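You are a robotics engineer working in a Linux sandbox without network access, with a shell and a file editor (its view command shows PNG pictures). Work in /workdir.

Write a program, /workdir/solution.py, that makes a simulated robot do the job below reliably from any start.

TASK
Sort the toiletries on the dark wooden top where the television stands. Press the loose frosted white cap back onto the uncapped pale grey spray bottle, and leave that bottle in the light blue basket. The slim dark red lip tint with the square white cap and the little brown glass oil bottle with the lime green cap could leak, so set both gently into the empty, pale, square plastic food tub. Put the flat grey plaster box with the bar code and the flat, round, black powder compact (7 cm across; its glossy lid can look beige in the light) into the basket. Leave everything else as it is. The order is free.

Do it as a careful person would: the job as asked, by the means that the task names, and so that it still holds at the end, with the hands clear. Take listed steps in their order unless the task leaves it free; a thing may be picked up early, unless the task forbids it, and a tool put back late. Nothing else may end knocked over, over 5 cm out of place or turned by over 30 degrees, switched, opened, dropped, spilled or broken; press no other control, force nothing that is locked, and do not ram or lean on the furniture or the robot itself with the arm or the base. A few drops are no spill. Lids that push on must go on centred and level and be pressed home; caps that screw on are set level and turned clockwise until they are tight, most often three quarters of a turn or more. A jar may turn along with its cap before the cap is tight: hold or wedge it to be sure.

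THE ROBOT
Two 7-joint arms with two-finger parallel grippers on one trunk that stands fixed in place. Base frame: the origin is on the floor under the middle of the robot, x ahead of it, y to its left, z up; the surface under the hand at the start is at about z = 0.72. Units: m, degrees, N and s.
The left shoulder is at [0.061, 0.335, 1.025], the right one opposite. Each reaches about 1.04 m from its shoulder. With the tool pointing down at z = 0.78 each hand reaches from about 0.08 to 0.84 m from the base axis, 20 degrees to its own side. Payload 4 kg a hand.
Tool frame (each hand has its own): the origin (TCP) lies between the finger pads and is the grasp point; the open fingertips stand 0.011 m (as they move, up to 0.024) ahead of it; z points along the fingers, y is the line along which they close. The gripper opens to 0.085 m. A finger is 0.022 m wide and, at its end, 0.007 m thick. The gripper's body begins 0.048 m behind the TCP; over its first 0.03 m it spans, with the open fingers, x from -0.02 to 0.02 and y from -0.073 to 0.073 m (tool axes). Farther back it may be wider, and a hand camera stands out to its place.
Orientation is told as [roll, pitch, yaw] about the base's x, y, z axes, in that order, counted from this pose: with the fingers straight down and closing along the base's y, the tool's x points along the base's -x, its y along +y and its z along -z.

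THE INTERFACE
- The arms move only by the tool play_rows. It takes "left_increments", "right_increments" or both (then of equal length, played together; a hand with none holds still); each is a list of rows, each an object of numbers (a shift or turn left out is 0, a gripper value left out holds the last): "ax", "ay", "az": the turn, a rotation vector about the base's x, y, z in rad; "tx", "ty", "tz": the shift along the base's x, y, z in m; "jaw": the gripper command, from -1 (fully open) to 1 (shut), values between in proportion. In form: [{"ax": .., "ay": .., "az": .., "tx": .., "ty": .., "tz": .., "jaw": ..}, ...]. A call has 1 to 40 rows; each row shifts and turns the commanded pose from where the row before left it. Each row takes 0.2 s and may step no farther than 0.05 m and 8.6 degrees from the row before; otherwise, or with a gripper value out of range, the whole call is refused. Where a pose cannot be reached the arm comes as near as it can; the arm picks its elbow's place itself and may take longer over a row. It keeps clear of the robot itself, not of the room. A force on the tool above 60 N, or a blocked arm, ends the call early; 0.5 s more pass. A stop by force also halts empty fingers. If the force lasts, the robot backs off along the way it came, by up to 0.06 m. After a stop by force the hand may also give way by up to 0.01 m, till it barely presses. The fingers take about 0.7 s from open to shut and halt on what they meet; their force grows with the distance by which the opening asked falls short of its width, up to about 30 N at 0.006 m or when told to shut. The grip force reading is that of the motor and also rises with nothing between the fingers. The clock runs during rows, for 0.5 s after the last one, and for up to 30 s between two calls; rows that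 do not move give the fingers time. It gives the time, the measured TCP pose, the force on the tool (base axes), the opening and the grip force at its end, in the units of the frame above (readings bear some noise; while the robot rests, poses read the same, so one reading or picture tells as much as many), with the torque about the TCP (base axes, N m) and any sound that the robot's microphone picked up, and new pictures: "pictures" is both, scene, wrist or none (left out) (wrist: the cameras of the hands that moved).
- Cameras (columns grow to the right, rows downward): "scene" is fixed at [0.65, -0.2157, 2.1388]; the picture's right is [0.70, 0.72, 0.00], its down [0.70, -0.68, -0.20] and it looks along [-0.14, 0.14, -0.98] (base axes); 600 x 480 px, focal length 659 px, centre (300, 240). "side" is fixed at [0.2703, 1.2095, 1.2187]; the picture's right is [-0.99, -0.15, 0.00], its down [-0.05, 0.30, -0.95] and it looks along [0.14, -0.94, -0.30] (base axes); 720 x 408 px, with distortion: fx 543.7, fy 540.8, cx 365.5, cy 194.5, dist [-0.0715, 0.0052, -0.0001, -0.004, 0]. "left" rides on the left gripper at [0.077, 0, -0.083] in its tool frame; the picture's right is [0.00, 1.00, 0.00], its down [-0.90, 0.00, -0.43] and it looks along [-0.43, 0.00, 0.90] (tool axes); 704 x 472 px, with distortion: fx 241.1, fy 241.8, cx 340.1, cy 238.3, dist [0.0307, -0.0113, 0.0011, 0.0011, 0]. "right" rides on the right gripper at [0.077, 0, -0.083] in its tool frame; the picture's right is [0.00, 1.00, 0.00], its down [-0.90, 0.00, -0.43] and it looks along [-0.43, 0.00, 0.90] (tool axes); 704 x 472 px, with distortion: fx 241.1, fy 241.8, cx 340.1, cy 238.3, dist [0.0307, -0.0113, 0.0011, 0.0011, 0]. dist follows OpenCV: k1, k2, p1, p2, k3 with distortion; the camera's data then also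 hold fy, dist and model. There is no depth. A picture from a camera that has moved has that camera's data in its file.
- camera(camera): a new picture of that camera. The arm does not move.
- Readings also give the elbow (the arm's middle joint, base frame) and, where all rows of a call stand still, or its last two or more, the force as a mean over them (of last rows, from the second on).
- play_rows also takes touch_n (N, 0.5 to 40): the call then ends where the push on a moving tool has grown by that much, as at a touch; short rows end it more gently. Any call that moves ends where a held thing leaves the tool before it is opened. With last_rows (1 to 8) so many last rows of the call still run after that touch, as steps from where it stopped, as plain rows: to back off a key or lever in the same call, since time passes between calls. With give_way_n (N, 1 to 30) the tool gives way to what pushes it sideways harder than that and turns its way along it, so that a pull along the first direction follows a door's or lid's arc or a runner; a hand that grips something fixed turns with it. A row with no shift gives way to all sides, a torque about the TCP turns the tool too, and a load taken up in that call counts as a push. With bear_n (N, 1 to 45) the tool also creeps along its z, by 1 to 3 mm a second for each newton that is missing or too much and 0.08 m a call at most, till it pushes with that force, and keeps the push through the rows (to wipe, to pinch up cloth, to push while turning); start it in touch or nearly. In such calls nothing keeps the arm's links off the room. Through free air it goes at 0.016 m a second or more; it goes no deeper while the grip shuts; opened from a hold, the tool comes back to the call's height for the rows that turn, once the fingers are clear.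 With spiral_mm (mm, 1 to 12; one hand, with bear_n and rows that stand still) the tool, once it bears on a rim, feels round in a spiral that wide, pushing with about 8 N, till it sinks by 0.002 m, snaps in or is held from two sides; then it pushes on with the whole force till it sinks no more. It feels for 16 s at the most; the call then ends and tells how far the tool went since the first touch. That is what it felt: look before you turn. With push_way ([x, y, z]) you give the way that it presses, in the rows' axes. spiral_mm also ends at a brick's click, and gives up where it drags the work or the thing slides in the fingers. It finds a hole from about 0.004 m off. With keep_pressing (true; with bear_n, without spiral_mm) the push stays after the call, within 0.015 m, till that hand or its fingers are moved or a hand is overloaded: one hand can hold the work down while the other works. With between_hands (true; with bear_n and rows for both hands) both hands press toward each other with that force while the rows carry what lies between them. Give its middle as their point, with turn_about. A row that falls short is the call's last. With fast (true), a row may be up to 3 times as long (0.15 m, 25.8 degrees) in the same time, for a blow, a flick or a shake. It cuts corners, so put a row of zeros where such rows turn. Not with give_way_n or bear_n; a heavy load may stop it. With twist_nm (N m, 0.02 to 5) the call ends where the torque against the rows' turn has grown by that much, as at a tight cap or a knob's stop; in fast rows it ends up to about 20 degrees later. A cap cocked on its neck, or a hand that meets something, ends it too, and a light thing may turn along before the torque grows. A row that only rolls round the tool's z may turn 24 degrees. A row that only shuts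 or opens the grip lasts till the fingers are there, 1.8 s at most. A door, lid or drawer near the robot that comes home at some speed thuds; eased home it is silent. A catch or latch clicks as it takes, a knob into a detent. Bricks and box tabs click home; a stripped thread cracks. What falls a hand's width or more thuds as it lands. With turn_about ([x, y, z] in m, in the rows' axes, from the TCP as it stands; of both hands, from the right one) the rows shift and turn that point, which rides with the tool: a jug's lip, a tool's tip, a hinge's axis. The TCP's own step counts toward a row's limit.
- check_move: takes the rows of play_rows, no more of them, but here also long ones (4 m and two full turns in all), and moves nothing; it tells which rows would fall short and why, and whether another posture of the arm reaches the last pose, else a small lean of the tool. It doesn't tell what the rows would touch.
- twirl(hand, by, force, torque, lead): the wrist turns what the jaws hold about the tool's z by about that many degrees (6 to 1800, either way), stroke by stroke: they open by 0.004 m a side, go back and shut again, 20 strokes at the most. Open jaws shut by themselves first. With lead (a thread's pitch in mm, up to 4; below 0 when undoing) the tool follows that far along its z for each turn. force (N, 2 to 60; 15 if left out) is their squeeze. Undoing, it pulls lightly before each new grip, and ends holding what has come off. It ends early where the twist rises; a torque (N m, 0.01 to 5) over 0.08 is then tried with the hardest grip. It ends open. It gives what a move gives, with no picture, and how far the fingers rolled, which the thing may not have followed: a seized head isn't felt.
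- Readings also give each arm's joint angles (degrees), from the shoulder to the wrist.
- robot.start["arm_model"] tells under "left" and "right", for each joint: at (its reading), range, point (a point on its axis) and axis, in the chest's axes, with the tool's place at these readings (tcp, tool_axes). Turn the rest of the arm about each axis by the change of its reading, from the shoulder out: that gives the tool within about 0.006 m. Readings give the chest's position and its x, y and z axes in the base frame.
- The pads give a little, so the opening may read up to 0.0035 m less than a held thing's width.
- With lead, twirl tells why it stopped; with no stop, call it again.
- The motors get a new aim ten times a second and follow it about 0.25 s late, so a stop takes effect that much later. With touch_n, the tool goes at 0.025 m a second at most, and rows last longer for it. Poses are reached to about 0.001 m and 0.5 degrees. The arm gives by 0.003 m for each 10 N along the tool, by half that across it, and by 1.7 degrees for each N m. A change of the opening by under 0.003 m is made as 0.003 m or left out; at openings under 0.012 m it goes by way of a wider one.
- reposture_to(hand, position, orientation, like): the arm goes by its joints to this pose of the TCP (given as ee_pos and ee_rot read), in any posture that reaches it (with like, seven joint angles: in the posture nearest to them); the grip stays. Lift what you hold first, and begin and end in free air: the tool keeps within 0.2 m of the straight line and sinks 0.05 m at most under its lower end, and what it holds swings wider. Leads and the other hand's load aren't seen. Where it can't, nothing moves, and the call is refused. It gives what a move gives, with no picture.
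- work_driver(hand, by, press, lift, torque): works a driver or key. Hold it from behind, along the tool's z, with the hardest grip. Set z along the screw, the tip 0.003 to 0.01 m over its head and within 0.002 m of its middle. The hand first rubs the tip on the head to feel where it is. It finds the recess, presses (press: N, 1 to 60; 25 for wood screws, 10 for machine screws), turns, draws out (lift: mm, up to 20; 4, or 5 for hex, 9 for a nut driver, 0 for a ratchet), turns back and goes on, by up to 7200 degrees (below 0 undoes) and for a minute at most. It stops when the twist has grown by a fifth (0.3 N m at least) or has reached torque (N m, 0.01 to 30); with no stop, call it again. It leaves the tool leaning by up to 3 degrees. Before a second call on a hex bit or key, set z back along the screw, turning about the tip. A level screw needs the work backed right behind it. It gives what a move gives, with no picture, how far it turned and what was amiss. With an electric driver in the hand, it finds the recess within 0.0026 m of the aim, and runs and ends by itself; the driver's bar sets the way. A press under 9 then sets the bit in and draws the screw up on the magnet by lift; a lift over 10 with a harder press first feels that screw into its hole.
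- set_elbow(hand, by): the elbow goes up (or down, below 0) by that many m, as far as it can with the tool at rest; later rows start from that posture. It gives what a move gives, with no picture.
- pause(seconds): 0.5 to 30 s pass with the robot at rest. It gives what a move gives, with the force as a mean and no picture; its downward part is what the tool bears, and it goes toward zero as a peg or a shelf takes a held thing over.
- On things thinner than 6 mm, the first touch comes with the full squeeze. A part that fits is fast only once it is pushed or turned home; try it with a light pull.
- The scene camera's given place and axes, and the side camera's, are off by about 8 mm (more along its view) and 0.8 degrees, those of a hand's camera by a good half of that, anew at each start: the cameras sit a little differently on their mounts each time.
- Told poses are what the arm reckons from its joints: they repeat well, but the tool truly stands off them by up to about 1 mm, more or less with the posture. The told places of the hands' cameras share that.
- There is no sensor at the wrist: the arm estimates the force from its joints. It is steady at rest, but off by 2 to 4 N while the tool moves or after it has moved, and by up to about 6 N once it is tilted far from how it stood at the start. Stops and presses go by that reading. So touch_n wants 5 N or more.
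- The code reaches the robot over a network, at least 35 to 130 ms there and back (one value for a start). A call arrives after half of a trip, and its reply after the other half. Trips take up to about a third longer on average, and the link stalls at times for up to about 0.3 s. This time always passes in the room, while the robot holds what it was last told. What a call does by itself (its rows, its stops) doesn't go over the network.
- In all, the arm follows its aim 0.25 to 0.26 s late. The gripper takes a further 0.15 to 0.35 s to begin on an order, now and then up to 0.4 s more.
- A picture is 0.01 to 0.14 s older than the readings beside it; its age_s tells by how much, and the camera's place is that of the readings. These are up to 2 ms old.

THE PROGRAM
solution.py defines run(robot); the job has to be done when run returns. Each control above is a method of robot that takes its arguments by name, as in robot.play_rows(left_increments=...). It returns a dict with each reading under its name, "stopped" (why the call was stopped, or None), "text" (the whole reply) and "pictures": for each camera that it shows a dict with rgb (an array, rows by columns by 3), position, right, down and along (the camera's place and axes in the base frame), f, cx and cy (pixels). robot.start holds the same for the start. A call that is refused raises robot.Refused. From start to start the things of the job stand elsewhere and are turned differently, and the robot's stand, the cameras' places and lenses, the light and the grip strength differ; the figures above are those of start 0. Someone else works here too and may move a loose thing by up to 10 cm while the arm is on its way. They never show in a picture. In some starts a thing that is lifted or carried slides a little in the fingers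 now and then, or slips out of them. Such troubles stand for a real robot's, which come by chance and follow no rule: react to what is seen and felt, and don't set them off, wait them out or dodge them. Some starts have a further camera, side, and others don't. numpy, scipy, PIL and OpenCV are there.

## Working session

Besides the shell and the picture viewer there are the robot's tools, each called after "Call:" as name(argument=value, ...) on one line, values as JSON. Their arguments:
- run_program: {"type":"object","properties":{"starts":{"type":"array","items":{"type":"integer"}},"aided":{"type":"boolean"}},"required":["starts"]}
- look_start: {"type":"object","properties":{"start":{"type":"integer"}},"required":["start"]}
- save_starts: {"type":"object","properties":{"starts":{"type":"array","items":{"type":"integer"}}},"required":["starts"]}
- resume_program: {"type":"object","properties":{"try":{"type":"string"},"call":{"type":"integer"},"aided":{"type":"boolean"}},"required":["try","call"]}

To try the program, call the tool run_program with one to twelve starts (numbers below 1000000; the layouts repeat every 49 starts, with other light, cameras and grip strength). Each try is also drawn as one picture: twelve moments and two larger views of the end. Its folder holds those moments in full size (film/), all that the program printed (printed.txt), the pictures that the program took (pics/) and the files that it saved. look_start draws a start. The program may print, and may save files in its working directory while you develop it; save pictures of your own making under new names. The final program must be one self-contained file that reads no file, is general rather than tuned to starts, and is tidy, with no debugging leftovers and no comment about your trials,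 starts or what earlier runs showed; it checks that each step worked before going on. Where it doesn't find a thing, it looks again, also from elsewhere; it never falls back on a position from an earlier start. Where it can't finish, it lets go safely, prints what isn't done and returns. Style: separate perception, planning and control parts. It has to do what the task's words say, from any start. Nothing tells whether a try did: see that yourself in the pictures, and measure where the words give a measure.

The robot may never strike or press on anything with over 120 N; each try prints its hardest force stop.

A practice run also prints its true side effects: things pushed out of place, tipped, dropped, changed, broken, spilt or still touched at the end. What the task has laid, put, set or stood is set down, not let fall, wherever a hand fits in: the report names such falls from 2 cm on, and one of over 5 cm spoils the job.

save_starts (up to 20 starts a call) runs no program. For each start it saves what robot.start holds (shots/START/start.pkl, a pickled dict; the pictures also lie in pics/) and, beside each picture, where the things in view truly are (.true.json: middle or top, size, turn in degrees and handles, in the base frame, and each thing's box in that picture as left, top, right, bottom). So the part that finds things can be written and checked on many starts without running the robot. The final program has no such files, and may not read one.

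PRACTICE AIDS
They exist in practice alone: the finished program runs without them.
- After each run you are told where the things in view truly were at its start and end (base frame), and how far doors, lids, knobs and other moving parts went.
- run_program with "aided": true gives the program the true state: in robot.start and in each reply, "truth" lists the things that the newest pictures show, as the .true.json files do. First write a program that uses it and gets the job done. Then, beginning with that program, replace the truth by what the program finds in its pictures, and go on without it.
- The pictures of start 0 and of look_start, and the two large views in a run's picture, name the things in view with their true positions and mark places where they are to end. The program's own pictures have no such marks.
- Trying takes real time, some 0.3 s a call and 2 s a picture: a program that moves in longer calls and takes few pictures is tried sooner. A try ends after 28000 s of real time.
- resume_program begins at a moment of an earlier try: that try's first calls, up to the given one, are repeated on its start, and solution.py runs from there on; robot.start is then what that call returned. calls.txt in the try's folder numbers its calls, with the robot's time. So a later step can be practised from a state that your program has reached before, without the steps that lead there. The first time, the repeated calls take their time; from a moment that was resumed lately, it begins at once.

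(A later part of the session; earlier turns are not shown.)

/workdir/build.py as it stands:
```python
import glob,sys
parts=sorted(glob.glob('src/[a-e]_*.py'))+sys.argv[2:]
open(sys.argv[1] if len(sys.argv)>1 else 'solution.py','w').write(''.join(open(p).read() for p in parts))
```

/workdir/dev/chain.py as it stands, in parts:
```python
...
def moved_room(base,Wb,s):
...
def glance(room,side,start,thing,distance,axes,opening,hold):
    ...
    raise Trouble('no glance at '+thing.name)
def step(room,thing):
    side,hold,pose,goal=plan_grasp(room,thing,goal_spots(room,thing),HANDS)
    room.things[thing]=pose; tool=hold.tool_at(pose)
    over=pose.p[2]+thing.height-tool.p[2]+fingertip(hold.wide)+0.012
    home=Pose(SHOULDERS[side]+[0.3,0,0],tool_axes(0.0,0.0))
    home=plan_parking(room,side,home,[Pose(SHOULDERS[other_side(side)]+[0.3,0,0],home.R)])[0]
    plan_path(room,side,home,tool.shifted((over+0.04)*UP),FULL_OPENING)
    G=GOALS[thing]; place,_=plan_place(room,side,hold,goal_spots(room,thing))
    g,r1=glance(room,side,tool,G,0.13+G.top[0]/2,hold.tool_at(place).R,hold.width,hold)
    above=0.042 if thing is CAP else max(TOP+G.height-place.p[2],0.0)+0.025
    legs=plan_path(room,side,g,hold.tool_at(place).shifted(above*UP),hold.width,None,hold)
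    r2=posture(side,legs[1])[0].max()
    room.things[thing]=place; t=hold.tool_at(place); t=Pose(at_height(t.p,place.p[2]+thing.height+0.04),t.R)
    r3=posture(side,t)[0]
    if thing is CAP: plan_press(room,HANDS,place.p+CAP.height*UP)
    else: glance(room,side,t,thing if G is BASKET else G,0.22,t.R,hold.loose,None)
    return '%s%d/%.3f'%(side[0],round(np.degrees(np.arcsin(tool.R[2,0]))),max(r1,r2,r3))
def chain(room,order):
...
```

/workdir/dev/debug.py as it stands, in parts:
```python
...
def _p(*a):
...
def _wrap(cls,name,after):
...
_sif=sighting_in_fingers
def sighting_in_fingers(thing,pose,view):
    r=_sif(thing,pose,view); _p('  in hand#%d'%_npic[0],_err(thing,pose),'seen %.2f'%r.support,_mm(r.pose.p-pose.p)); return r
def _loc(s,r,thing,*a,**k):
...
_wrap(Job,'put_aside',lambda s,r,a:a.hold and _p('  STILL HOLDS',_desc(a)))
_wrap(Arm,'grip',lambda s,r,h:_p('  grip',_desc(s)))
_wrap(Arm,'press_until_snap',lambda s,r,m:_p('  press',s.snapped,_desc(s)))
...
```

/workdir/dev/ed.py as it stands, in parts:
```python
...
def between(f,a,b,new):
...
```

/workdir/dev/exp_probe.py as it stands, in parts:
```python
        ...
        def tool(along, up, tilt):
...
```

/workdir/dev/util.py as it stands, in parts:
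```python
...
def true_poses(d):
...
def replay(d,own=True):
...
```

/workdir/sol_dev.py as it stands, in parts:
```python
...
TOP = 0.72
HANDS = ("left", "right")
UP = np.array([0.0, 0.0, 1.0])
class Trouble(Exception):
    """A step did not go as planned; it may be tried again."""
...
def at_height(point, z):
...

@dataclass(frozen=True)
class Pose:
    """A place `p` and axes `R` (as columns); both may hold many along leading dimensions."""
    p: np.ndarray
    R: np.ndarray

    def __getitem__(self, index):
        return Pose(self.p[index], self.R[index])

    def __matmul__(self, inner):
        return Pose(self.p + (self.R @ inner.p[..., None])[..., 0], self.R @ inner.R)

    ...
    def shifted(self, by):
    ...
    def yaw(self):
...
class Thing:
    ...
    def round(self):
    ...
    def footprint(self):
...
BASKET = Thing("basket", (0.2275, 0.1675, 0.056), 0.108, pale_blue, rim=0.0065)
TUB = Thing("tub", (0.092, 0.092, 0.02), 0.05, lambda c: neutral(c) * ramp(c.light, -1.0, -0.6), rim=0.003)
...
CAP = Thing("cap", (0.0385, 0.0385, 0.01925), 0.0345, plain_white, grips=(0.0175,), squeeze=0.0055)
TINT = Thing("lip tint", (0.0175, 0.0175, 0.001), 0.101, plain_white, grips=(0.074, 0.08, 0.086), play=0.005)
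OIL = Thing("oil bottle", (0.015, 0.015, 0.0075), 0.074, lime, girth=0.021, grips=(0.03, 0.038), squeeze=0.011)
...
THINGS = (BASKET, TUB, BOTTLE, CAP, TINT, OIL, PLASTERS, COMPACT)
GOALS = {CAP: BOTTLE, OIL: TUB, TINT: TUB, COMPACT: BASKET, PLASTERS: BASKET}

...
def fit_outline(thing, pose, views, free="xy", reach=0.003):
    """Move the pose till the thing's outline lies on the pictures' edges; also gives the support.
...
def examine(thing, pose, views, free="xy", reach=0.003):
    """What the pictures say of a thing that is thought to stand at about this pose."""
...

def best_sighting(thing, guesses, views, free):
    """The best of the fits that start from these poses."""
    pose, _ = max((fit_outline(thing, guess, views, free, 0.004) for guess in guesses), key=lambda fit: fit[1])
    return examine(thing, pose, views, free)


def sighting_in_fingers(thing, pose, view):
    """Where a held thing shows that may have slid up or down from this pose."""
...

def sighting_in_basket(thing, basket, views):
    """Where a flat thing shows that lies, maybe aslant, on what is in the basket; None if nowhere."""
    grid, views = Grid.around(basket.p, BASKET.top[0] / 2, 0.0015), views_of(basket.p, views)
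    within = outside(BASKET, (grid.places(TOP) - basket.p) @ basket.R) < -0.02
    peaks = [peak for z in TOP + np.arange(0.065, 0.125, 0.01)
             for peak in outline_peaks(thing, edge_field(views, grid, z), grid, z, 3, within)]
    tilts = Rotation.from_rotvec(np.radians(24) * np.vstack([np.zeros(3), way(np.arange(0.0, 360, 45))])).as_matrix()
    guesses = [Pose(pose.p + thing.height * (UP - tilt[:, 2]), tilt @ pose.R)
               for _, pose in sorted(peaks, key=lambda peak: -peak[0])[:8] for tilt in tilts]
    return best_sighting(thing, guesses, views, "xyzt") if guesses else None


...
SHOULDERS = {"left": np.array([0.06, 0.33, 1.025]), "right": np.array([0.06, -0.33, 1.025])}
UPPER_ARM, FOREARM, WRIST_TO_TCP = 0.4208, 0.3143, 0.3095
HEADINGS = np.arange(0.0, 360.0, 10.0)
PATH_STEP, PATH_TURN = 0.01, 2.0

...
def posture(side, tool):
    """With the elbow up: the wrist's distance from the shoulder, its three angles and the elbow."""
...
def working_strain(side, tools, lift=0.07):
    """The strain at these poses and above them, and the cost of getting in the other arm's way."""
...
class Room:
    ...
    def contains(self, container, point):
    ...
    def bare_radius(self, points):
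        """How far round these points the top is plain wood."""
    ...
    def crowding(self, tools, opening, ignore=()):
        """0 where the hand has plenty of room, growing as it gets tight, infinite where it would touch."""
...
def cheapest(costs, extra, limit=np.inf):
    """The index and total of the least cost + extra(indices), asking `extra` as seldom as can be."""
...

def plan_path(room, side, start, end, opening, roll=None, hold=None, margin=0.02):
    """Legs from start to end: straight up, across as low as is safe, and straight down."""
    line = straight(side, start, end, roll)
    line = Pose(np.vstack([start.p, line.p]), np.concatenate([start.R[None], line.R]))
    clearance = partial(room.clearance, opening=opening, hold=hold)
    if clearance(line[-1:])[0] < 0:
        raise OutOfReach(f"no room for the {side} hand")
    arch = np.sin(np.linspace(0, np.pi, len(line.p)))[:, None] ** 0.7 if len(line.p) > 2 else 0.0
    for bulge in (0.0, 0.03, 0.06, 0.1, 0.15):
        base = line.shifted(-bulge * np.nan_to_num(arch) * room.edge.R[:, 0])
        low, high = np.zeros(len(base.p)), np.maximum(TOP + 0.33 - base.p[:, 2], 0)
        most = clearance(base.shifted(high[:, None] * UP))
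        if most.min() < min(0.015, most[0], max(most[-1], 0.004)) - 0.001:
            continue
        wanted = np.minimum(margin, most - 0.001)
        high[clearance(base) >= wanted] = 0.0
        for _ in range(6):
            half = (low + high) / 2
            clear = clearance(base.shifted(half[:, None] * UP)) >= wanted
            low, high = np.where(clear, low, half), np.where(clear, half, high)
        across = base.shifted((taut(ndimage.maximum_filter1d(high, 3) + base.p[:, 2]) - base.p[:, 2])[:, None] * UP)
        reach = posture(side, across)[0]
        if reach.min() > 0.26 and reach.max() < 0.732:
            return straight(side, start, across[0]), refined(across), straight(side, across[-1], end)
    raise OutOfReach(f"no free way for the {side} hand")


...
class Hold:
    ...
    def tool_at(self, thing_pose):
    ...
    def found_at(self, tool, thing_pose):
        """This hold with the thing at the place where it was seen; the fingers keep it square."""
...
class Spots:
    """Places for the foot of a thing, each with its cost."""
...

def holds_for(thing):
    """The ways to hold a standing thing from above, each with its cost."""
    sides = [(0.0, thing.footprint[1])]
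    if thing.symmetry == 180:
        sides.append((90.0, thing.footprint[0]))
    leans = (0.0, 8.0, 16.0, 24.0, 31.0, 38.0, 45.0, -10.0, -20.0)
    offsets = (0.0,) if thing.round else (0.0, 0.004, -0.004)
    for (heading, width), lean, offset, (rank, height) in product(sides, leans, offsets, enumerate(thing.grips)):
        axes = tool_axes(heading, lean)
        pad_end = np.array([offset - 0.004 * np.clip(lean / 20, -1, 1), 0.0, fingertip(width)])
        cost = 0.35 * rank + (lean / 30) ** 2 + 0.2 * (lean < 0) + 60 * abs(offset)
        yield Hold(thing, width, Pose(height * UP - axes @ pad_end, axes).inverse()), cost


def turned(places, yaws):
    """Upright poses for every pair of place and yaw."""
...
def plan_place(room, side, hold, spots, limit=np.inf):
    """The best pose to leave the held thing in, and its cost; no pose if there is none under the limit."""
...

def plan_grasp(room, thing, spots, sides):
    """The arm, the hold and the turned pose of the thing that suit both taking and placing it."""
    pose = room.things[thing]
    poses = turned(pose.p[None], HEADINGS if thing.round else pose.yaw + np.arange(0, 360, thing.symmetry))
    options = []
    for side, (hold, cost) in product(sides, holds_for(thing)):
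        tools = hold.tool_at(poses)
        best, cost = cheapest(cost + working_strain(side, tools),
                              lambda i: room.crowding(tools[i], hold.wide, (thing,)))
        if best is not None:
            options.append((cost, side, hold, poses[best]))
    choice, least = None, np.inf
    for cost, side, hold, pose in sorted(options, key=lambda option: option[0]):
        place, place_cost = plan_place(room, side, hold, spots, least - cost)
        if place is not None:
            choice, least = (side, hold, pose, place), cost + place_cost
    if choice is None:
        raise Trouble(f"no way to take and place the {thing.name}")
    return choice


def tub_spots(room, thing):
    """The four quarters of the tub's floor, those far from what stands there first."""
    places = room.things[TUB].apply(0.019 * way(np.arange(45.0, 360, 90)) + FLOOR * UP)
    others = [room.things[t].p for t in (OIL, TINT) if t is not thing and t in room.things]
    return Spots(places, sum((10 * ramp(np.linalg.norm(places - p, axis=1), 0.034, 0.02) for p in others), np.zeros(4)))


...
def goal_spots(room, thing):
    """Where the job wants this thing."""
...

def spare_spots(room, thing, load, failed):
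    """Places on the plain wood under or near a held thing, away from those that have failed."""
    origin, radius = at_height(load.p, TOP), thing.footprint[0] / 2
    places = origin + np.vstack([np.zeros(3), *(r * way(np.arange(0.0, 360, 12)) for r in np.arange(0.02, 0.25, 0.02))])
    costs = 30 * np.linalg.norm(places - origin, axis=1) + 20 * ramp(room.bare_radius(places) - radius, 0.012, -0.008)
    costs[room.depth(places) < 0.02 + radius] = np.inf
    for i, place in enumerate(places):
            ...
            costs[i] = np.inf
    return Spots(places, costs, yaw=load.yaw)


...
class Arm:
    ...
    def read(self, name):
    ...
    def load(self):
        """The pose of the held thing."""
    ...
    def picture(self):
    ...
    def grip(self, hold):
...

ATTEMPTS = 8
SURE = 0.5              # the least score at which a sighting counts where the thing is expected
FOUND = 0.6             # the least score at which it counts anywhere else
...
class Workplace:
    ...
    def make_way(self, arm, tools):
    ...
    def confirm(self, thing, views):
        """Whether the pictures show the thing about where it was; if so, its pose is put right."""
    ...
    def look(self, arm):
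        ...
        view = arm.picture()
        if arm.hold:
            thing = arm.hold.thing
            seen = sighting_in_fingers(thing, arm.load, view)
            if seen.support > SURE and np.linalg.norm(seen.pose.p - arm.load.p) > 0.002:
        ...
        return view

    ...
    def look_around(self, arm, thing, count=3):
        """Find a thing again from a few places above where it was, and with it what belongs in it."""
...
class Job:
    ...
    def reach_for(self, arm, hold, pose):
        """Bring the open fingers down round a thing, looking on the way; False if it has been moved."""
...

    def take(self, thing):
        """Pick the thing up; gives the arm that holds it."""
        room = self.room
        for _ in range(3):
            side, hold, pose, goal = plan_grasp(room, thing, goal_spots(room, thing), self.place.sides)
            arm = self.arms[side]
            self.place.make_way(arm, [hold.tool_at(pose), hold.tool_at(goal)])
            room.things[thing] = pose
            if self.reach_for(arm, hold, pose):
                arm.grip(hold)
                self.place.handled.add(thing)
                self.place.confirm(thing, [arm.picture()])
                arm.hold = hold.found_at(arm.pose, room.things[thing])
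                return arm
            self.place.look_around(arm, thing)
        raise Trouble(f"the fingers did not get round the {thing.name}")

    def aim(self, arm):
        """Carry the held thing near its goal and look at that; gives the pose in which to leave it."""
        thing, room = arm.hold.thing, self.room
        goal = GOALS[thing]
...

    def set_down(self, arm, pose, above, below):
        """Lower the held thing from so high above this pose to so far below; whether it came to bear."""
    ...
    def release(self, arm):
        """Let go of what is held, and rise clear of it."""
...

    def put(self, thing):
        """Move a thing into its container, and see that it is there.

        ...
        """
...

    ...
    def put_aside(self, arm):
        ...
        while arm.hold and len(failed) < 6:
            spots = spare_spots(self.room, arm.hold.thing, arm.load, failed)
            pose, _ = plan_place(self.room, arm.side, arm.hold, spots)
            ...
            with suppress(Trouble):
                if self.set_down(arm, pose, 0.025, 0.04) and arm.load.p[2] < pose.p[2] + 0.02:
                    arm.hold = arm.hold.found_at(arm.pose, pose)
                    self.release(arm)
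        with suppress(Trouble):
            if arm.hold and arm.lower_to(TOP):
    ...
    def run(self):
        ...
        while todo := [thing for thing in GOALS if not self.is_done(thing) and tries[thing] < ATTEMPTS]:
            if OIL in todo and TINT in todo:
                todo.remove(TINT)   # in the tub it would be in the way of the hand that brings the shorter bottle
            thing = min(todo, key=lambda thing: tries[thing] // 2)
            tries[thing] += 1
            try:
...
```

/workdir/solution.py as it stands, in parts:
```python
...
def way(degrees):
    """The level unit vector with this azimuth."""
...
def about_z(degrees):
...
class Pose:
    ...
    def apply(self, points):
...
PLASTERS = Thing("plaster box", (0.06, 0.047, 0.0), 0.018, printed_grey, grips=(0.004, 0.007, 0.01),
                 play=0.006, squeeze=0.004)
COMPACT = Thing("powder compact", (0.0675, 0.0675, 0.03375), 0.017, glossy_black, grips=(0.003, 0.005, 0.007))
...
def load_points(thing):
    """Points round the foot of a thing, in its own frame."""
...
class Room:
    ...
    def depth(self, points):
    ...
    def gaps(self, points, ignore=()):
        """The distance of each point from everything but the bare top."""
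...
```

```bash
cd /workdir && cat > tmp.py <<'EOF'
from dev.chain import *
d='runs/032_start1011'
w,V=replay(d); Wb=true_poses(d)[1]
for s in (34,31):
    room=moved_room(w.room,Wb,s)
    print(s,chain(room,[CAP,OIL]),'tub',room.things[TUB].p.round(3),room.things[TUB].yaw.round(),'oil',room.things[OIL].p.round(3),'tint',room.things[TINT].p.round(3),'edge',room.edge.yaw)
    pose=room.things[TINT]; poses=turned(pose.p[None],pose.yaw+np.arange(0,360,90)); spots=goal_spots(room,TINT)
    seen=set()
    for side,(hold,cost) in product(HANDS,holds_for(TINT)):
        tools=hold.tool_at(poses); st=working_strain(side,tools); cr=room.crowding(tools,hold.wide,(TINT,))
        lean=round(np.degrees(np.arcsin(tools.R[0,2,0])))
        for i in range(4):
            key=(side,lean,i)
            if np.isfinite(cr[i]) and key not in seen and (side=='left' or np.isfinite(st[i])):
                seen.add(key)
                p=posture(side,tools[i]); pl,pc=plan_place(room,side,hold,spots)
                print(side,'h',round(tools[i].yaw),'lean',lean,'strain %.1f crowd %.1f'%(st[i],cr[i]),'reach %.3f lifted %.3f tw %.0f bend %.0f roll %.0f'%(p[0],posture(side,tools[i].shifted(0.13*UP))[0],p[1],p[2],p[3]),'place %.1f'%pc)
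EOF
python tmp.py
```

```text
34 ['r0/0.657', 'l38/0.716'] tub [0.94  0.249 0.72 ] -75.0 oil [0.924 0.258 0.723] tint [0.71  0.098 0.723] edge -45.5
left h 70 lean 0 strain 0.9 crowd 2.6 reach 0.700 lifted 0.733 tw -0 bend 79 roll -90 place inf
left h -110 lean 0 strain 0.9 crowd 2.6 reach 0.700 lifted 0.733 tw -0 bend 79 roll 90 place inf
left h -110 lean 8 strain 1.0 crowd 2.3 reach 0.701 lifted 0.734 tw -8 bend 80 roll 96 place inf
left h 70 lean 8 strain 0.9 crowd 2.4 reach 0.699 lifted 0.729 tw 8 bend 78 roll -95 place inf
left h -110 lean 16 strain 1.1 crowd 2.7 reach 0.704 lifted 0.735 tw -16 bend 82 roll 100 place inf
left h 70 lean 16 strain 1.0 crowd 2.7 reach 0.702 lifted 0.730 tw 16 bend 80 roll -100 place inf
left h 70 lean 24 strain 1.2 crowd 2.3 reach 0.707 lifted 0.734 tw 24 bend 84 roll -105 place inf
left h -110 lean 24 strain 1.3 crowd 2.1 reach 0.709 lifted 0.737 tw -24 bend 85 roll 104 place inf
left h 70 lean 31 strain inf crowd 2.6 reach 0.713 lifted 0.737 tw 30 bend 88 roll -107 place inf
left h 70 lean 38 strain inf crowd 3.1 reach 0.719 lifted 0.738 tw 36 bend 91 roll -109 place 0.8
left h 70 lean 45 strain inf crowd 2.3 reach 0.727 lifted 0.743 tw 43 bend 97 roll -109 place 0.8
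left h 70 lean -10 strain 1.0 crowd 2.4 reach 0.702 lifted 0.734 tw -10 bend 80 roll -83 place inf
left h -110 lean -10 strain 0.9 crowd 2.5 reach 0.699 lifted 0.729 tw 10 bend 78 roll 83 place inf
left h 70 lean -20 strain 1.0 crowd 2.8 reach 0.705 lifted 0.734 tw -20 bend 82 roll -78 place inf
left h -110 lean -20 strain 0.9 crowd 3.2 reach 0.704 lifted 0.731 tw 20 bend 81 roll 77 place inf
right h 70 lean 24 strain 0.4 crowd 2.3 reach 0.679 lifted 0.707 tw 20 bend 55 roll -53 place inf
right h 70 lean 31 strain 0.1 crowd 2.6 reach 0.655 lifted 0.681 tw 31 bend 46 roll -63 place inf
right h 70 lean 38 strain 0.3 crowd 3.1 reach 0.629 lifted 0.651 tw 46 bend 39 roll -80 place inf
right h 70 lean 45 strain 0.8 crowd 2.3 reach 0.607 lifted 0.626 tw 63 bend 37 roll -98 place inf
right h -110 lean -20 strain 1.6 crowd 3.2 reach 0.695 lifted 0.723 tw 15 bend 61 roll 132 place inf
31 ['r0/0.657', 'l38/0.715'] tub [0.905 0.317 0.72 ] -128.0 oil [0.924 0.319 0.723] tint [0.71  0.098 0.723] edge -45.5
left h 70 lean 0 strain 0.9 crowd 2.6 reach 0.700 lifted 0.733 tw -0 bend 79 roll -90 place inf
left h -110 lean 0 strain 0.9 crowd 2.6 reach 0.700 lifted 0.733 tw -0 bend 79 roll 90 place inf
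left h -110 lean 8 strain 1.0 crowd 2.3 reach 0.701 lifted 0.734 tw -8 bend 80 roll 96 place inf
left h 70 lean 8 strain 0.9 crowd 2.4 reach 0.699 lifted 0.729 tw 8 bend 78 roll -95 place inf
left h -110 lean 16 strain 1.1 crowd 2.7 reach 0.704 lifted 0.735 tw -16 bend 82 roll 100 place inf
left h 70 lean 16 strain 1.0 crowd 2.7 reach 0.702 lifted 0.730 tw 16 bend 80 roll -100 place inf
left h 70 lean 24 strain 1.2 crowd 2.3 reach 0.707 lifted 0.734 tw 24 bend 84 roll -105 place 0.7
left h -110 lean 24 strain 1.3 crowd 2.1 reach 0.709 lifted 0.737 tw -24 bend 85 roll 104 place 0.9
left h 70 lean 31 strain inf crowd 2.6 reach 0.713 lifted 0.737 tw 30 bend 88 roll -107 place 0.2
left h 70 lean 38 strain inf crowd 3.1 reach 0.719 lifted 0.738 tw 36 bend 91 roll -109 place 0.3
left h 70 lean 45 strain inf crowd 2.3 reach 0.727 lifted 0.743 tw 43 bend 97 roll -109 place 0.5
left h 70 lean -10 strain 1.0 crowd 2.4 reach 0.702 lifted 0.734 tw -10 bend 80 roll -83 place inf
left h -110 lean -10 strain 0.9 crowd 2.5 reach 0.699 lifted 0.729 tw 10 bend 78 roll 83 place inf
left h 70 lean -20 strain 1.0 crowd 2.8 reach 0.705 lifted 0.734 tw -20 bend 82 roll -78 place inf
left h -110 lean -20 strain 0.9 crowd 3.2 reach 0.704 lifted 0.731 tw 20 bend 81 roll 77 place inf
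right h 70 lean 24 strain 0.4 crowd 2.3 reach 0.679 lifted 0.707 tw 20 bend 55 roll -53 place inf
right h 70 lean 31 strain 0.1 crowd 2.6 reach 0.655 lifted 0.681 tw 31 bend 46 roll -63 place inf
right h 70 lean 38 strain 0.3 crowd 3.1 reach 0.629 lifted 0.651 tw 46 bend 39 roll -80 place inf
right h 70 lean 45 strain 0.8 crowd 2.3 reach 0.607 lifted 0.626 tw 63 bend 37 roll -98 place inf
right h -110 lean -20 strain 1.6 crowd 3.2 reach 0.695 lifted 0.723 tw 15 bend 61 roll 132 place inf
```

```bash
cd /workdir && cat > /tmp/e1.py <<'EOF'
from dev.ed import *
# perception: a held thing cannot have slid out of the pads
between(B,'def best_sighting(','def sighting_in_basket(','''def sighting_in_fingers(thing, pose, view, farthest):
    """Where a held thing shows that may have slid from this pose, a little up or as far down as given."""
    fits = [fit_outline(thing, pose.shifted(z * UP), [view], "z", 0.004) for z in np.arange(-0.028, 0.0201, 0.004)]
    possible = [fit for fit in fits if -farthest < fit[0].p[2] - pose.p[2] < 0.02]
    best, _ = max(possible, key=lambda fit: fit[1], default=(pose, 0.0))
    return examine(thing, best, [view], "z")


''')
sub(B,'''    guesses = [Pose(pose.p + thing.height * (UP - tilt[:, 2]), tilt @ pose.R)
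               for _, pose in sorted(peaks, key=lambda peak: -peak[0])[:8] for tilt in tilts]
    return best_sighting(thing, guesses, views, "xyzt") if guesses else None
''','''    fits = [fit_outline(thing, Pose(pose.p + thing.height * (UP - tilt[:, 2]), tilt @ pose.R), views, "xyzt", 0.004)
            for _, pose in sorted(peaks, key=lambda peak: -peak[0])[:8] for tilt in tilts]
    return examine(thing, max(fits, key=lambda fit: fit[1])[0], views, "xyzt") if fits else None
''')
sub(J,'sighting_in_fingers(thing, arm.load, view)','sighting_in_fingers(thing, arm.load, view, arm.hold.overlap)')

# planning
sub(C,'''UPPER_ARM, FOREARM, WRIST_TO_TCP = 0.4208, 0.3143, 0.3095
''','''UPPER_ARM, FOREARM, WRIST_TO_TCP = 0.4208, 0.3143, 0.3095
FULL_REACH = 0.732      # the farthest that the wrist is ever sent from the shoulder
''')
sub(C,'def plan_path(room, side, start, end, opening, roll=None, hold=None, margin=0.02):','def plan_path(room, side, start, end, opening, roll=None, hold=None):')
sub(C,'    for bulge in (0.0, 0.03, 0.06, 0.1, 0.15):','    for margin, bulge in product((0.02, 0.012), (0.0, 0.03, 0.06, 0.1, 0.15)):')
sub(C,'reach.max() < 0.732:','reach.max() < FULL_REACH:')
sub(C,'''def holds_for(thing):''','''@dataclass(frozen=True)
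class Move:
    """How one arm is to take a thing and where it is to leave it."""
    side: str
    hold: Hold
    start: Pose         # the thing as it stands, with its frame turned to suit the hold
    end: Pose
    final: bool = True  # False where the end is only a stop on the way to its goal


def holds_for(thing):''')
between(C,'def plan_grasp(','def tub_spots(','''def plan_grasp(room, thing, spots, sides):
    """The move that best suits both taking the thing and placing it at one of these spots; None if none does."""
    pose = room.things[thing]
    poses = turned(pose.p[None], HEADINGS if thing.round else pose.yaw + np.arange(0, 360, thing.symmetry))
    lift = TOP + BASKET.height * room.contains(BASKET, pose.p) + 0.025 - pose.p[2]
    options = []
    for side, (hold, cost) in product(sides, holds_for(thing)):
        tools = hold.tool_at(poses)
        comes_out = posture(side, tools.shifted(lift * UP))[0] < FULL_REACH - 0.004
        best, cost = cheapest(np.where(comes_out, cost + working_strain(side, tools), np.inf),
                              lambda i: room.crowding(tools[i], hold.wide, (thing,)))
        if best is not None:
            options.append((cost, side, hold, poses[best]))
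    move, least = None, np.inf
    for cost, side, hold, pose in sorted(options, key=lambda option: option[0]):
        place, place_cost = plan_place(room, side, hold, spots, least - cost)
        if place is not None:
            move, least = Move(side, hold, pose, place), cost + place_cost
    return move


''')
sub(C,'''def spare_spots(room, thing, load, failed):
    """Places on the plain wood under or near a held thing, away from those that have failed."""
    origin, radius = at_height(load.p, TOP), thing.footprint[0] / 2
''','''def spare_spots(room, thing, near, failed, yaw=None):
    """Places on the plain wood under or near a point, away from those that have failed."""
    origin, radius = at_height(near, TOP), thing.footprint[0] / 2
''')
sub(C,'''    return Spots(places, costs, yaw=load.yaw)
''','''    return Spots(places, costs, yaw=yaw)


def plan_move(room, thing, sides):
    """The next move of a thing: to its goal or, if no one hold serves all the way, to a stop on the top."""
    if move := plan_grasp(room, thing, goal_spots(room, thing), sides):
        return move
    midway, failed = (room.things[thing].p + room.things[GOALS[thing]].p) / 2, []
    while len(failed) < 6 and (move := plan_grasp(room, thing, spare_spots(room, thing, midway, failed), sides)):
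        later = copy(room)
        later.things = {**room.things, thing: move.end}
        if plan_grasp(later, thing, goal_spots(later, thing), sides):
            return replace(move, final=False)
        failed.append(move.end.p)
    raise Trouble(f"no way to take and place the {thing.name}")
''')

# job
between(J,'    def take(self, thing):','    def aim(self','''    def take(self, thing):
        """Pick the thing up with a hold that serves for its goal; gives the arm that holds it."""
        room = self.room
        for _ in range(4):
            move = plan_move(room, thing, self.place.sides)
            arm, hold = self.arms[move.side], move.hold
            self.place.make_way(arm, [hold.tool_at(move.start), hold.tool_at(move.end)])
            room.things[thing] = move.start
            if self.reach_for(arm, hold, move.start):
                arm.grip(hold)
                self.place.handled.add(thing)
                self.place.confirm(thing, [arm.picture()])
                arm.hold = hold.found_at(arm.pose, room.things[thing])
                if move.final:
                    return arm
                self.stand(arm, move.end)
            self.place.look_around(arm, thing)
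        raise Trouble(f"the fingers did not get round the {thing.name}")

''')
sub(J,'''    def put(self, thing):''','''    def stand(self, arm, pose):
        """Leave the held thing standing on the top."""
        if not self.set_down(arm, pose, 0.03, 0.04) or arm.load.p[2] > pose.p[2] + 0.02:
            raise Trouble(f"the {arm.hold.thing.name} does not come to bear on the top")
        arm.hold = arm.hold.found_at(arm.pose, pose)
        self.release(arm)

    def put(self, thing):''')
sub(J,'spare_spots(self.room, arm.hold.thing, arm.load, failed)','spare_spots(self.room, arm.hold.thing, arm.load.p, failed, arm.load.yaw)')
sub(J,'''                if self.set_down(arm, pose, 0.025, 0.04) and arm.load.p[2] < pose.p[2] + 0.02:
                    arm.hold = arm.hold.found_at(arm.pose, pose)
                    self.release(arm)
''','''                self.stand(arm, pose)
''')
sub(J,'''            if OIL in todo and TINT in todo:
                todo.remove(TINT)   # in the tub it would be in the way of the hand that brings the shorter bottle
            thing = min(todo, key=lambda thing: tries[thing] // 2)
''','''            thing = min(todo, key=lambda thing: tries[thing] // PATIENCE)
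''')
sub(J,'''ATTEMPTS = 8
''','''ATTEMPTS = 9            # for each thing
PATIENCE = 6            # after so many of them, the other things come first
''')
sub(A,'''GOALS = {CAP''','''
# In this order, each thing leaves room for the hand that moves the next.
GOALS = {CAP''')
sub('dev/debug.py','def sighting_in_fingers(thing,pose,view):\n    r=_sif(thing,pose,view)','def sighting_in_fingers(thing,pose,view,f):\n    r=_sif(thing,pose,view,f)')
sub('dev/debug.py',"_wrap(Arm,'grip'","_wrap(Job,'stand',lambda s,r,a,p:_p('STOOD',np.round(p.p,3)))\n_wrap(Arm,'grip'")
between('dev/chain.py','def step(room,thing):','    room.things[thing]=pose; tool','''def step(room,thing):
    m=plan_move(room,thing,HANDS); side,hold,pose,goal=m.side,m.hold,m.start,m.end
''')
sub('dev/chain.py',"    G=GOALS[thing]; place","""    if not m.final:
        legs=plan_path(room,side,tool,hold.tool_at(goal).shifted(0.03*UP),hold.width,None,hold); room.things[thing]=goal
        t=hold.tool_at(goal); t=Pose(at_height(t.p,goal.p[2]+thing.height+0.04),t.R); glance(room,side,t,thing,0.22,t.R,hold.loose,None)
        return 'STOP[%s%d/%.3f %s bare %.3f]'%(side[0],round(np.degrees(np.arcsin(tool.R[2,0]))),posture(side,legs[1])[0].max(),goal.p[:2].round(2),room.bare_radius(goal.p[None])[0])+step(room,thing)
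    G=GOALS[thing]; place""")
EOF
python /tmp/e1.py 2>&1 || (cd /workdir && python -c "exec(open('/tmp/e1.py').read())"); python build.py sol_dev.py && awk 'length>120' src/*.py; time python -m dev.chain runs/032_start1011 CAP,OIL,TINT,COMPACT,PLASTERS | awk '{print $1,$3,$4,$5,$6,$7,$8,$9,$10,$11,$12}'
```

```text
0 l16/0.537 l0/0.568 r8/0.547 r-20/0.564 3s     
1 l-10/0.544 l0/0.569 l8/0.594 r-20/0.564 3s     
2 l31/0.673 l31/0.705 l24/0.705 r-20/0.653 3s     
3 l31/0.704 l31/0.690 l24/0.664 r-20/0.702 3s     
4 l31/0.664 l24/0.692 l8/0.638 r-20/0.605 3s     
5 l31/0.672 l8/0.686 l24/0.708 r-20/0.653 3s     
6 l31/0.668 l24/0.694 l8/0.673 r-20/0.653 3s     
7 l31/0.659 l24/0.668 l8/0.632 r-20/0.605 3s     
8 l31/0.672 l16/0.689 l24/0.703 r-20/0.653 3s     
9 l-20/0.679 l8/0.697 l8/0.603 r-20/0.606 3s     
10 l31/0.682 l31/0.680 l16/0.685 r-20/0.654 3s     
11 l16/0.681 l16/0.702 l8/0.535 l-20/0.532 3s     
12 l16/0.672 l16/0.691 l8/0.520 l-20/0.509 3s     
13 l31/0.682 l31/0.679 l8/0.629 r-20/0.654 3s     
14 l31/0.664 l24/0.668 l31/0.707 r-20/0.627 3s     
15 l38/0.697 l31/0.707 l16/0.641 r-20/0.701 3s     
16 l31/0.657 l24/0.677 l8/0.601 r-20/0.606 3s     
17 l31/0.712 l38/0.713 l16/0.661 r-20/0.653 3s     
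18 l31/0.688 l31/0.706 l8/0.680 r-20/0.653 3s     
19 l31/0.709 l38/0.711 l16/0.643 r-20/0.605 3s     
20 l38/0.715 STOP[r31/0.714 [0.77 0.18] bare 0.039]l31/0.699 l31/0.687 r-20/0.703 4s 
21 l38/0.702 l38/0.723 l8/0.661 r-20/0.605 3s     
22 l-20/0.678 l8/0.703 l24/0.710 r-20/0.606 3s     
23 l31/0.699 l38/0.710 l8/0.644 r-20/0.605 3s     
24 l31/0.657 l16/0.701 l0/0.636 r-20/0.654 3s     
25 l31/0.711 l31/0.723 l16/0.670 r-20/0.653 3s     
26 l31/0.691 l24/0.700 l16/0.659 r-20/0.654 3s     
27 l-20/0.706 l16/0.700 l8/0.546 l-20/0.532 3s     
28 l38/0.700 STOP[l16/0.715 [0.8 0.17] bare 0.069]l31/0.727 l24/0.664 r-20/0.655 4s 
29 l38/0.687 l31/0.686 l8/0.695 r-20/0.681 3s     
30 l31/0.689 l38/0.701 l8/0.654 r-20/0.605 3s     
31 l38/0.715 STOP[r31/0.699 [0.76 0.17] bare 0.036]l24/0.713 l24/0.660 r-20/0.703 4s 
32 l38/0.720 l45/0.709 l16/0.645 r-20/0.605 2s     
33 l31/0.685 l31/0.713 l16/0.680 r-20/0.653 2s     
34 l38/0.716 STOP[r38/0.716 [0.82 0.17] bare 0.081]l38/0.711 l24/0.655 r-20/0.703 4s 
35 l16/0.693 l8/0.682 l24/0.661 r8/0.605 4s     
36 l38/0.720 l38/0.718 l16/0.685 r-20/0.702 3s     
37 l38/0.679 l24/0.685 l8/0.711 r-20/0.681 3s     
38 l38/0.712 STOP[l24/0.708 [0.81 0.15] bare 0.087]l31/0.724 l16/0.674 r-20/0.655 4s 
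39 l31/0.712 l38/0.713 l24/0.681 r-20/0.653 3s     
40 l38/0.679 l24/0.686 l16/0.677 r-20/0.680 3s     
41 l38/0.715 l38/0.699 l16/0.638 r-20/0.653 3s     
42 l31/0.666 l24/0.683 l31/0.695 r-20/0.627 3s     
43 l31/0.715 l38/0.718 l8/0.632 r-20/0.605 3s     
44 l38/0.711 l38/0.718 l8/0.661 r-20/0.653 3s     
45 l31/0.686 l31/0.725 l24/0.640 r-20/0.609 3s     
46 l16/0.597 l0/0.637 r8/0.660 r-10/0.615 3s     
47 l38/0.703 l31/0.725 l16/0.639 r-20/0.609 3s     
48 l38/0.685 l24/0.710 l24/0.664 r-20/0.655 3s     
real	2m43.286s
user	2m39.256s
sys	0m0.567s
```

```bash
cd /workdir && python build.py solution.py dev/debug.py && cat > dev/chain_moved.py <<'EOF'
from dev.chain import *
d=sys.argv[1]; w,V=replay(d); Wb=true_poses(d)[1]; del V
rng=np.random.default_rng(int(sys.argv[2]))
for s in range(49):
    room=moved_room(w.room,Wb,s); moves=[]
    for t in (TUB,CAP,OIL,COMPACT,PLASTERS):
        for _ in range(50):
            by=rng.uniform(0.03,0.1)*way(rng.uniform(0,360)); p=Pose(room.things[t].p+by,about_z(rng.uniform(-30,30))@room.things[t].R)
            foot=p.shifted(0.012*UP).apply(load_points(t))
            if room.gaps(foot,(t,)).min()>0.012 and room.depth(foot).min()>0.005 and not room.contains(BASKET,p.p) and (t is TUB or not room.contains(TUB,p.p)):
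                room.things[t]=p; break
    where={t.name[:4]:(room.things[t].p[:2].round(2).tolist(),round(float(room.depth(room.things[t].p)),2)) for t in (TUB,CAP,OIL,COMPACT,PLASTERS)}
    out=chain(room,list(GOALS))
    if any('!!' in o or 'STOP' in o for o in out): print(s,*out,where if any('!!' in o for o in out) else '',flush=True)
EOF
(python -m dev.chain_moved runs/032_start1011 1 > /tmp/moved1.txt 2>&1 &) ; sleep 1; echo started
```

```text
started
```

Call:
run_program(starts=[34,1011,38], aided=true)

```text
start 34: the program ran to its end; ended at 352 s after 347 calls; force stops 0; side effects: none; picture: runs/033_start34/film.png
truly, at the start (base frame, m): face mist bottle middle [0.623, -0.056, 0.779], turned -15.0 degrees; lip tint middle [0.71, 0.098, 0.757], turned -110.0 degrees; food box middle [0.94, 0.249, 0.745], turned -75.0 degrees; hair oil bottle middle [0.905, 0.113, 0.755], turned -135.0 degrees; powder compact middle [0.799, 0.214, 0.725], turned 17.0 degrees; plastic basket middle [0.667, 0.016, 0.774], turned -148.0 degrees; plaster box middle [0.432, -0.165, 0.729], turned -85.0 degrees; face mist bottle button middle [0.623, -0.056, 0.848], slid to -0.0 (shut 0.0, open 0.005); television middle [0.715, -0.241, 0.925], turned -135.0 degrees; pill box lid middle [0.477, -0.16, 0.732], turned to -0.0 degrees (shut 0.0, open 105.0); pill box middle [0.478, -0.16, 0.724], turned -157.0 degrees; paper slip middle [0.523, -0.122, 0.72], its own corners [[0.533, -0.072, 0.72], [0.476, -0.138, 0.72], [0.513, -0.171, 0.72], [0.571, -0.105, 0.72]], 100% lying open; battery pack middle [0.471, -0.248, 0.728], turned -131.0 degrees; face mist bottle cap middle [0.587, -0.148, 0.738], turned -135.0 degrees; body scrub tube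 middle [0.607, -0.012, 0.782], turned 144.0 degrees; eraser middle [0.533, -0.228, 0.724], turned -130.0 degrees
truly, at the end (base frame, m): face mist bottle middle [0.624, -0.055, 0.779], turned -15.0 degrees; lip tint middle [0.932, 0.233, 0.757], turned -90.0 degrees; food box middle [0.94, 0.249, 0.745], turned -75.0 degrees; hair oil bottle middle [0.95, 0.265, 0.758], turned -64.0 degrees; powder compact middle [0.72, 0.002, 0.8], turned -23.0 degrees; plastic basket middle [0.667, 0.016, 0.774], turned -148.0 degrees; plaster box middle [0.725, -0.008, 0.82], turned -146.0 degrees; battery pack middle [0.471, -0.248, 0.728], turned -131.0 degrees; coat button middle [0.445, -0.333, 0.722], turned -135.0 degrees; day cream tube middle [0.603, 0.029, 0.78], turned 116.0 degrees; pill box lid middle [0.477, -0.16, 0.732], turned to -0.0 degrees (shut 0.0, open 105.0); finger ring middle [0.471, -0.319, 0.723], turned -135.0 degrees; earbud case lid middle [0.455, -0.389, 0.738], turned to -0.0 degrees (shut 0.0, open 105.0); pill box middle [0.478, -0.16, 0.724], turned -157.0 degrees; face mist bottle button middle [0.624, -0.055, 0.848], slid to -0.0 (shut 0.0, open 0.005); face mist bottle cap middle [0.624, -0.055, 0.843], turned 56.0 degrees
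truly, parts that move: face mist bottle button slides from 0 (shut) to 5 (open) mm: -0 at the start, -0 to -0 on the way, -0 at the end; pill box lid turns from 0 (shut) to 105 (open) degrees: -0 at the start, -0 to -0 on the way, -0 at the end; earbud case lid turns from 0 (shut) to 105 (open) degrees: -0 at the start, -0 to -0 on the way, -0 at the end; powder compact lid turns from 0 (shut) to 110 (open) degrees: -0 at the start, -0 to -0 on the way, -0 at the end; television power button slides from 0 (shut) to 2 (open) mm: -0 at the start, -0 to -0 on the way, -0 at the end; floss box lid turns from 0 (shut) to 105 (open) degrees: -0 at the start, -0 to -0 on the way, -0 at the end
The bottle is capped and all four things are in their containers.
t=352 hooks T []

start 1011: the program ran to its end; ended at 364 s after 360 calls; force stops 0; side effects: none; picture: runs/033_start1011/film.png
truly, at the start (base frame, m): face mist bottle middle [0.623, -0.056, 0.779], turned -15.0 degrees; lip tint middle [0.71, 0.098, 0.757], turned -110.0 degrees; food box middle [0.905, 0.317, 0.745], turned -128.0 degrees; hair oil bottle middle [0.905, 0.113, 0.755], turned -135.0 degrees; powder compact middle [0.815, 0.181, 0.725], turned -51.0 degrees; plastic basket middle [0.667, 0.016, 0.774], turned -148.0 degrees; plaster box middle [0.432, -0.165, 0.729], turned -85.0 degrees; television middle [0.715, -0.241, 0.925], turned -135.0 degrees; face mist bottle button middle [0.623, -0.056, 0.848], slid to -0.0 (shut 0.0, open 0.005); pill box lid middle [0.477, -0.16, 0.732], turned to -0.0 degrees (shut 0.0, open 105.0); floss box lid middle [0.567, -0.235, 0.733], turned to -0.0 degrees (shut 0.0, open 105.0); battery pack middle [0.471, -0.248, 0.728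], turned -131.0 degrees; eraser middle [0.533, -0.228, 0.724], turned -130.0 degrees; face mist bottle cap middle [0.587, -0.148, 0.738], turned -135.0 degrees; pill box middle [0.478, -0.16, 0.724], turned -157.0 degrees; floss box middle [0.567, -0.236, 0.725], turned -148.0 degrees
truly, at the end (base frame, m): face mist bottle middle [0.623, -0.056, 0.779], turned -15.0 degrees; lip tint middle [0.906, 0.296, 0.757], turned -160.0 degrees; food box middle [0.905, 0.317, 0.745], turned -128.0 degrees; hair oil bottle middle [0.903, 0.335, 0.758], turned -114.0 degrees; powder compact middle [0.708, -0.006, 0.799], turned -71.0 degrees; plastic basket middle [0.667, 0.016, 0.774], turned -148.0 degrees; plaster box middle [0.724, -0.008, 0.819], turned -146.0 degrees; battery pack middle [0.471, -0.248, 0.728], turned -131.0 degrees; coat button middle [0.445, -0.333, 0.722], turned -135.0 degrees; day cream tube middle [0.603, 0.029, 0.78], turned 116.0 degrees; pill box lid middle [0.477, -0.16, 0.732], turned to -0.0 degrees (shut 0.0, open 105.0); finger ring middle [0.471, -0.319, 0.723], turned -135.0 degrees; earbud case lid middle [0.455, -0.389, 0.738], turned to -0.0 degrees (shut 0.0, open 105.0); pill box middle [0.478, -0.16, 0.724], turned -157.0 degrees; balm jar lid middle [0.502, -0.358, 0.744], turned -135.0 degrees; hair pin middle [0.496, -0.291, 0.723], turned -139.0 degrees
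truly, parts that move: face mist bottle button slides from 0 (shut) to 5 (open) mm: -0 at the start, -0 to -0 on the way, -0 at the end; pill box lid turns from 0 (shut) to 105 (open) degrees: -0 at the start, -0 to -0 on the way, -0 at the end; floss box lid turns from 0 (shut) to 105 (open) degrees: -0 at the start, -0 to -0 on the way, -0 at the end; powder compact lid turns from 0 (shut) to 110 (open) degrees: -0 at the start, -0 to -0 on the way, -0 at the end; television power button slides from 0 (shut) to 2 (open) mm: -0 at the start, -0 to -0 on the way, -0 at the end; earbud case lid turns from 0 (shut) to 105 (open) degrees: -0 at the start, -0 to -0 on the way, -0 at the end
The bottle is capped and all four things are in their containers.
t=364 hooks T []

start 38: the program ran to its end; ended at 326 s after 336 calls; force stops 0; side effects: none; picture: runs/033_start38/film.png
truly, at the start (base frame, m): face mist bottle middle [0.588, -0.092, 0.779], turned -15.0 degrees; lip tint middle [0.675, 0.062, 0.757], turned -110.0 degrees; food box middle [0.936, 0.231, 0.745], turned -166.0 degrees; hair oil bottle middle [0.87, 0.078, 0.755], turned -135.0 degrees; powder compact middle [0.756, 0.144, 0.725], turned -35.0 degrees; plastic basket middle [0.632, -0.019, 0.774], turned -148.0 degrees; plaster box middle [0.397, -0.201, 0.729], turned -85.0 degrees; face mist bottle button middle [0.588, -0.092, 0.848], slid to -0.0 (shut 0.0, open 0.005); television middle [0.68, -0.277, 0.925], turned -135.0 degrees; body scrub tube middle [0.571, -0.048, 0.782], turned 144.0 degrees; day cream tube middle [0.568, -0.006, 0.78], turned 116.0 degrees; face wash tube middle [0.596, 0.012, 0.782], turned 95.0 degrees; pill box lid middle [0.442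, -0.196, 0.732], turned to -0.0 degrees (shut 0.0, open 105.0); face mist bottle cap middle [0.552, -0.184, 0.738], turned -135.0 degrees; lip tint cap middle [0.675, 0.062, 0.803], turned -110.0 degrees; pill box middle [0.442, -0.196, 0.724], turned -157.0 degrees
truly, at the end (base frame, m): face mist bottle middle [0.588, -0.091, 0.779], turned -15.0 degrees; lip tint middle [0.926, 0.218, 0.757], turned -10.0 degrees; food box middle [0.936, 0.231, 0.745], turned -166.0 degrees; hair oil bottle middle [0.919, 0.241, 0.758], turned -65.0 degrees; powder compact middle [0.685, -0.034, 0.8], turned -29.0 degrees; plastic basket middle [0.632, -0.019, 0.774], turned -148.0 degrees; plaster box middle [0.687, -0.045, 0.82], turned 34.0 degrees; face mist bottle button middle [0.588, -0.091, 0.848], slid to -0.0 (shut 0.0, open 0.005); face mist bottle cap middle [0.588, -0.091, 0.843], turned 25.0 degrees; pill box lid middle [0.442, -0.196, 0.732], turned to -0.0 degrees (shut 0.0, open 105.0); pill box middle [0.442, -0.196, 0.724], turned -157.0 degrees; paper slip middle [0.488, -0.157, 0.72], its own corners [[0.498, -0.107, 0.72], [0.44, -0.174, 0.72], [0.478, -0.207, 0.72], [0.536, -0.14, 0.72]], 100% lying open; body scrub tube middle [0.571, -0.048, 0.782], turned 144.0 degrees; battery pack middle [0.436, -0.283, 0.728], turned -131.0 degrees; television middle [0.68, -0.277, 0.925], turned -135.0 degrees; eraser middle [0.498, -0.264, 0.724], turned -130.0 degrees
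truly, parts that move: face mist bottle button slides from 0 (shut) to 5 (open) mm: -0 at the start, -0 to -0 on the way, -0 at the end; pill box lid turns from 0 (shut) to 105 (open) degrees: -0 at the start, -0 to -0 on the way, -0 at the end; powder compact lid turns from 0 (shut) to 110 (open) degrees: -0 at the start, -0 to -0 on the way, -0 at the end; television power button slides from 0 (shut) to 2 (open) mm: -0 at the start, -0 to -0 on the way, -0 at the end; floss box lid turns from 0 (shut) to 105 (open) degrees: -0 at the start, -0 to -0 on the way, -0 at the end; earbud case lid turns from 0 (shut) to 105 (open) degrees: -0 at the start, -0 to -0 on the way, -0 at the end
The bottle is capped and all four things are in their containers.
t=326 hooks T []
```

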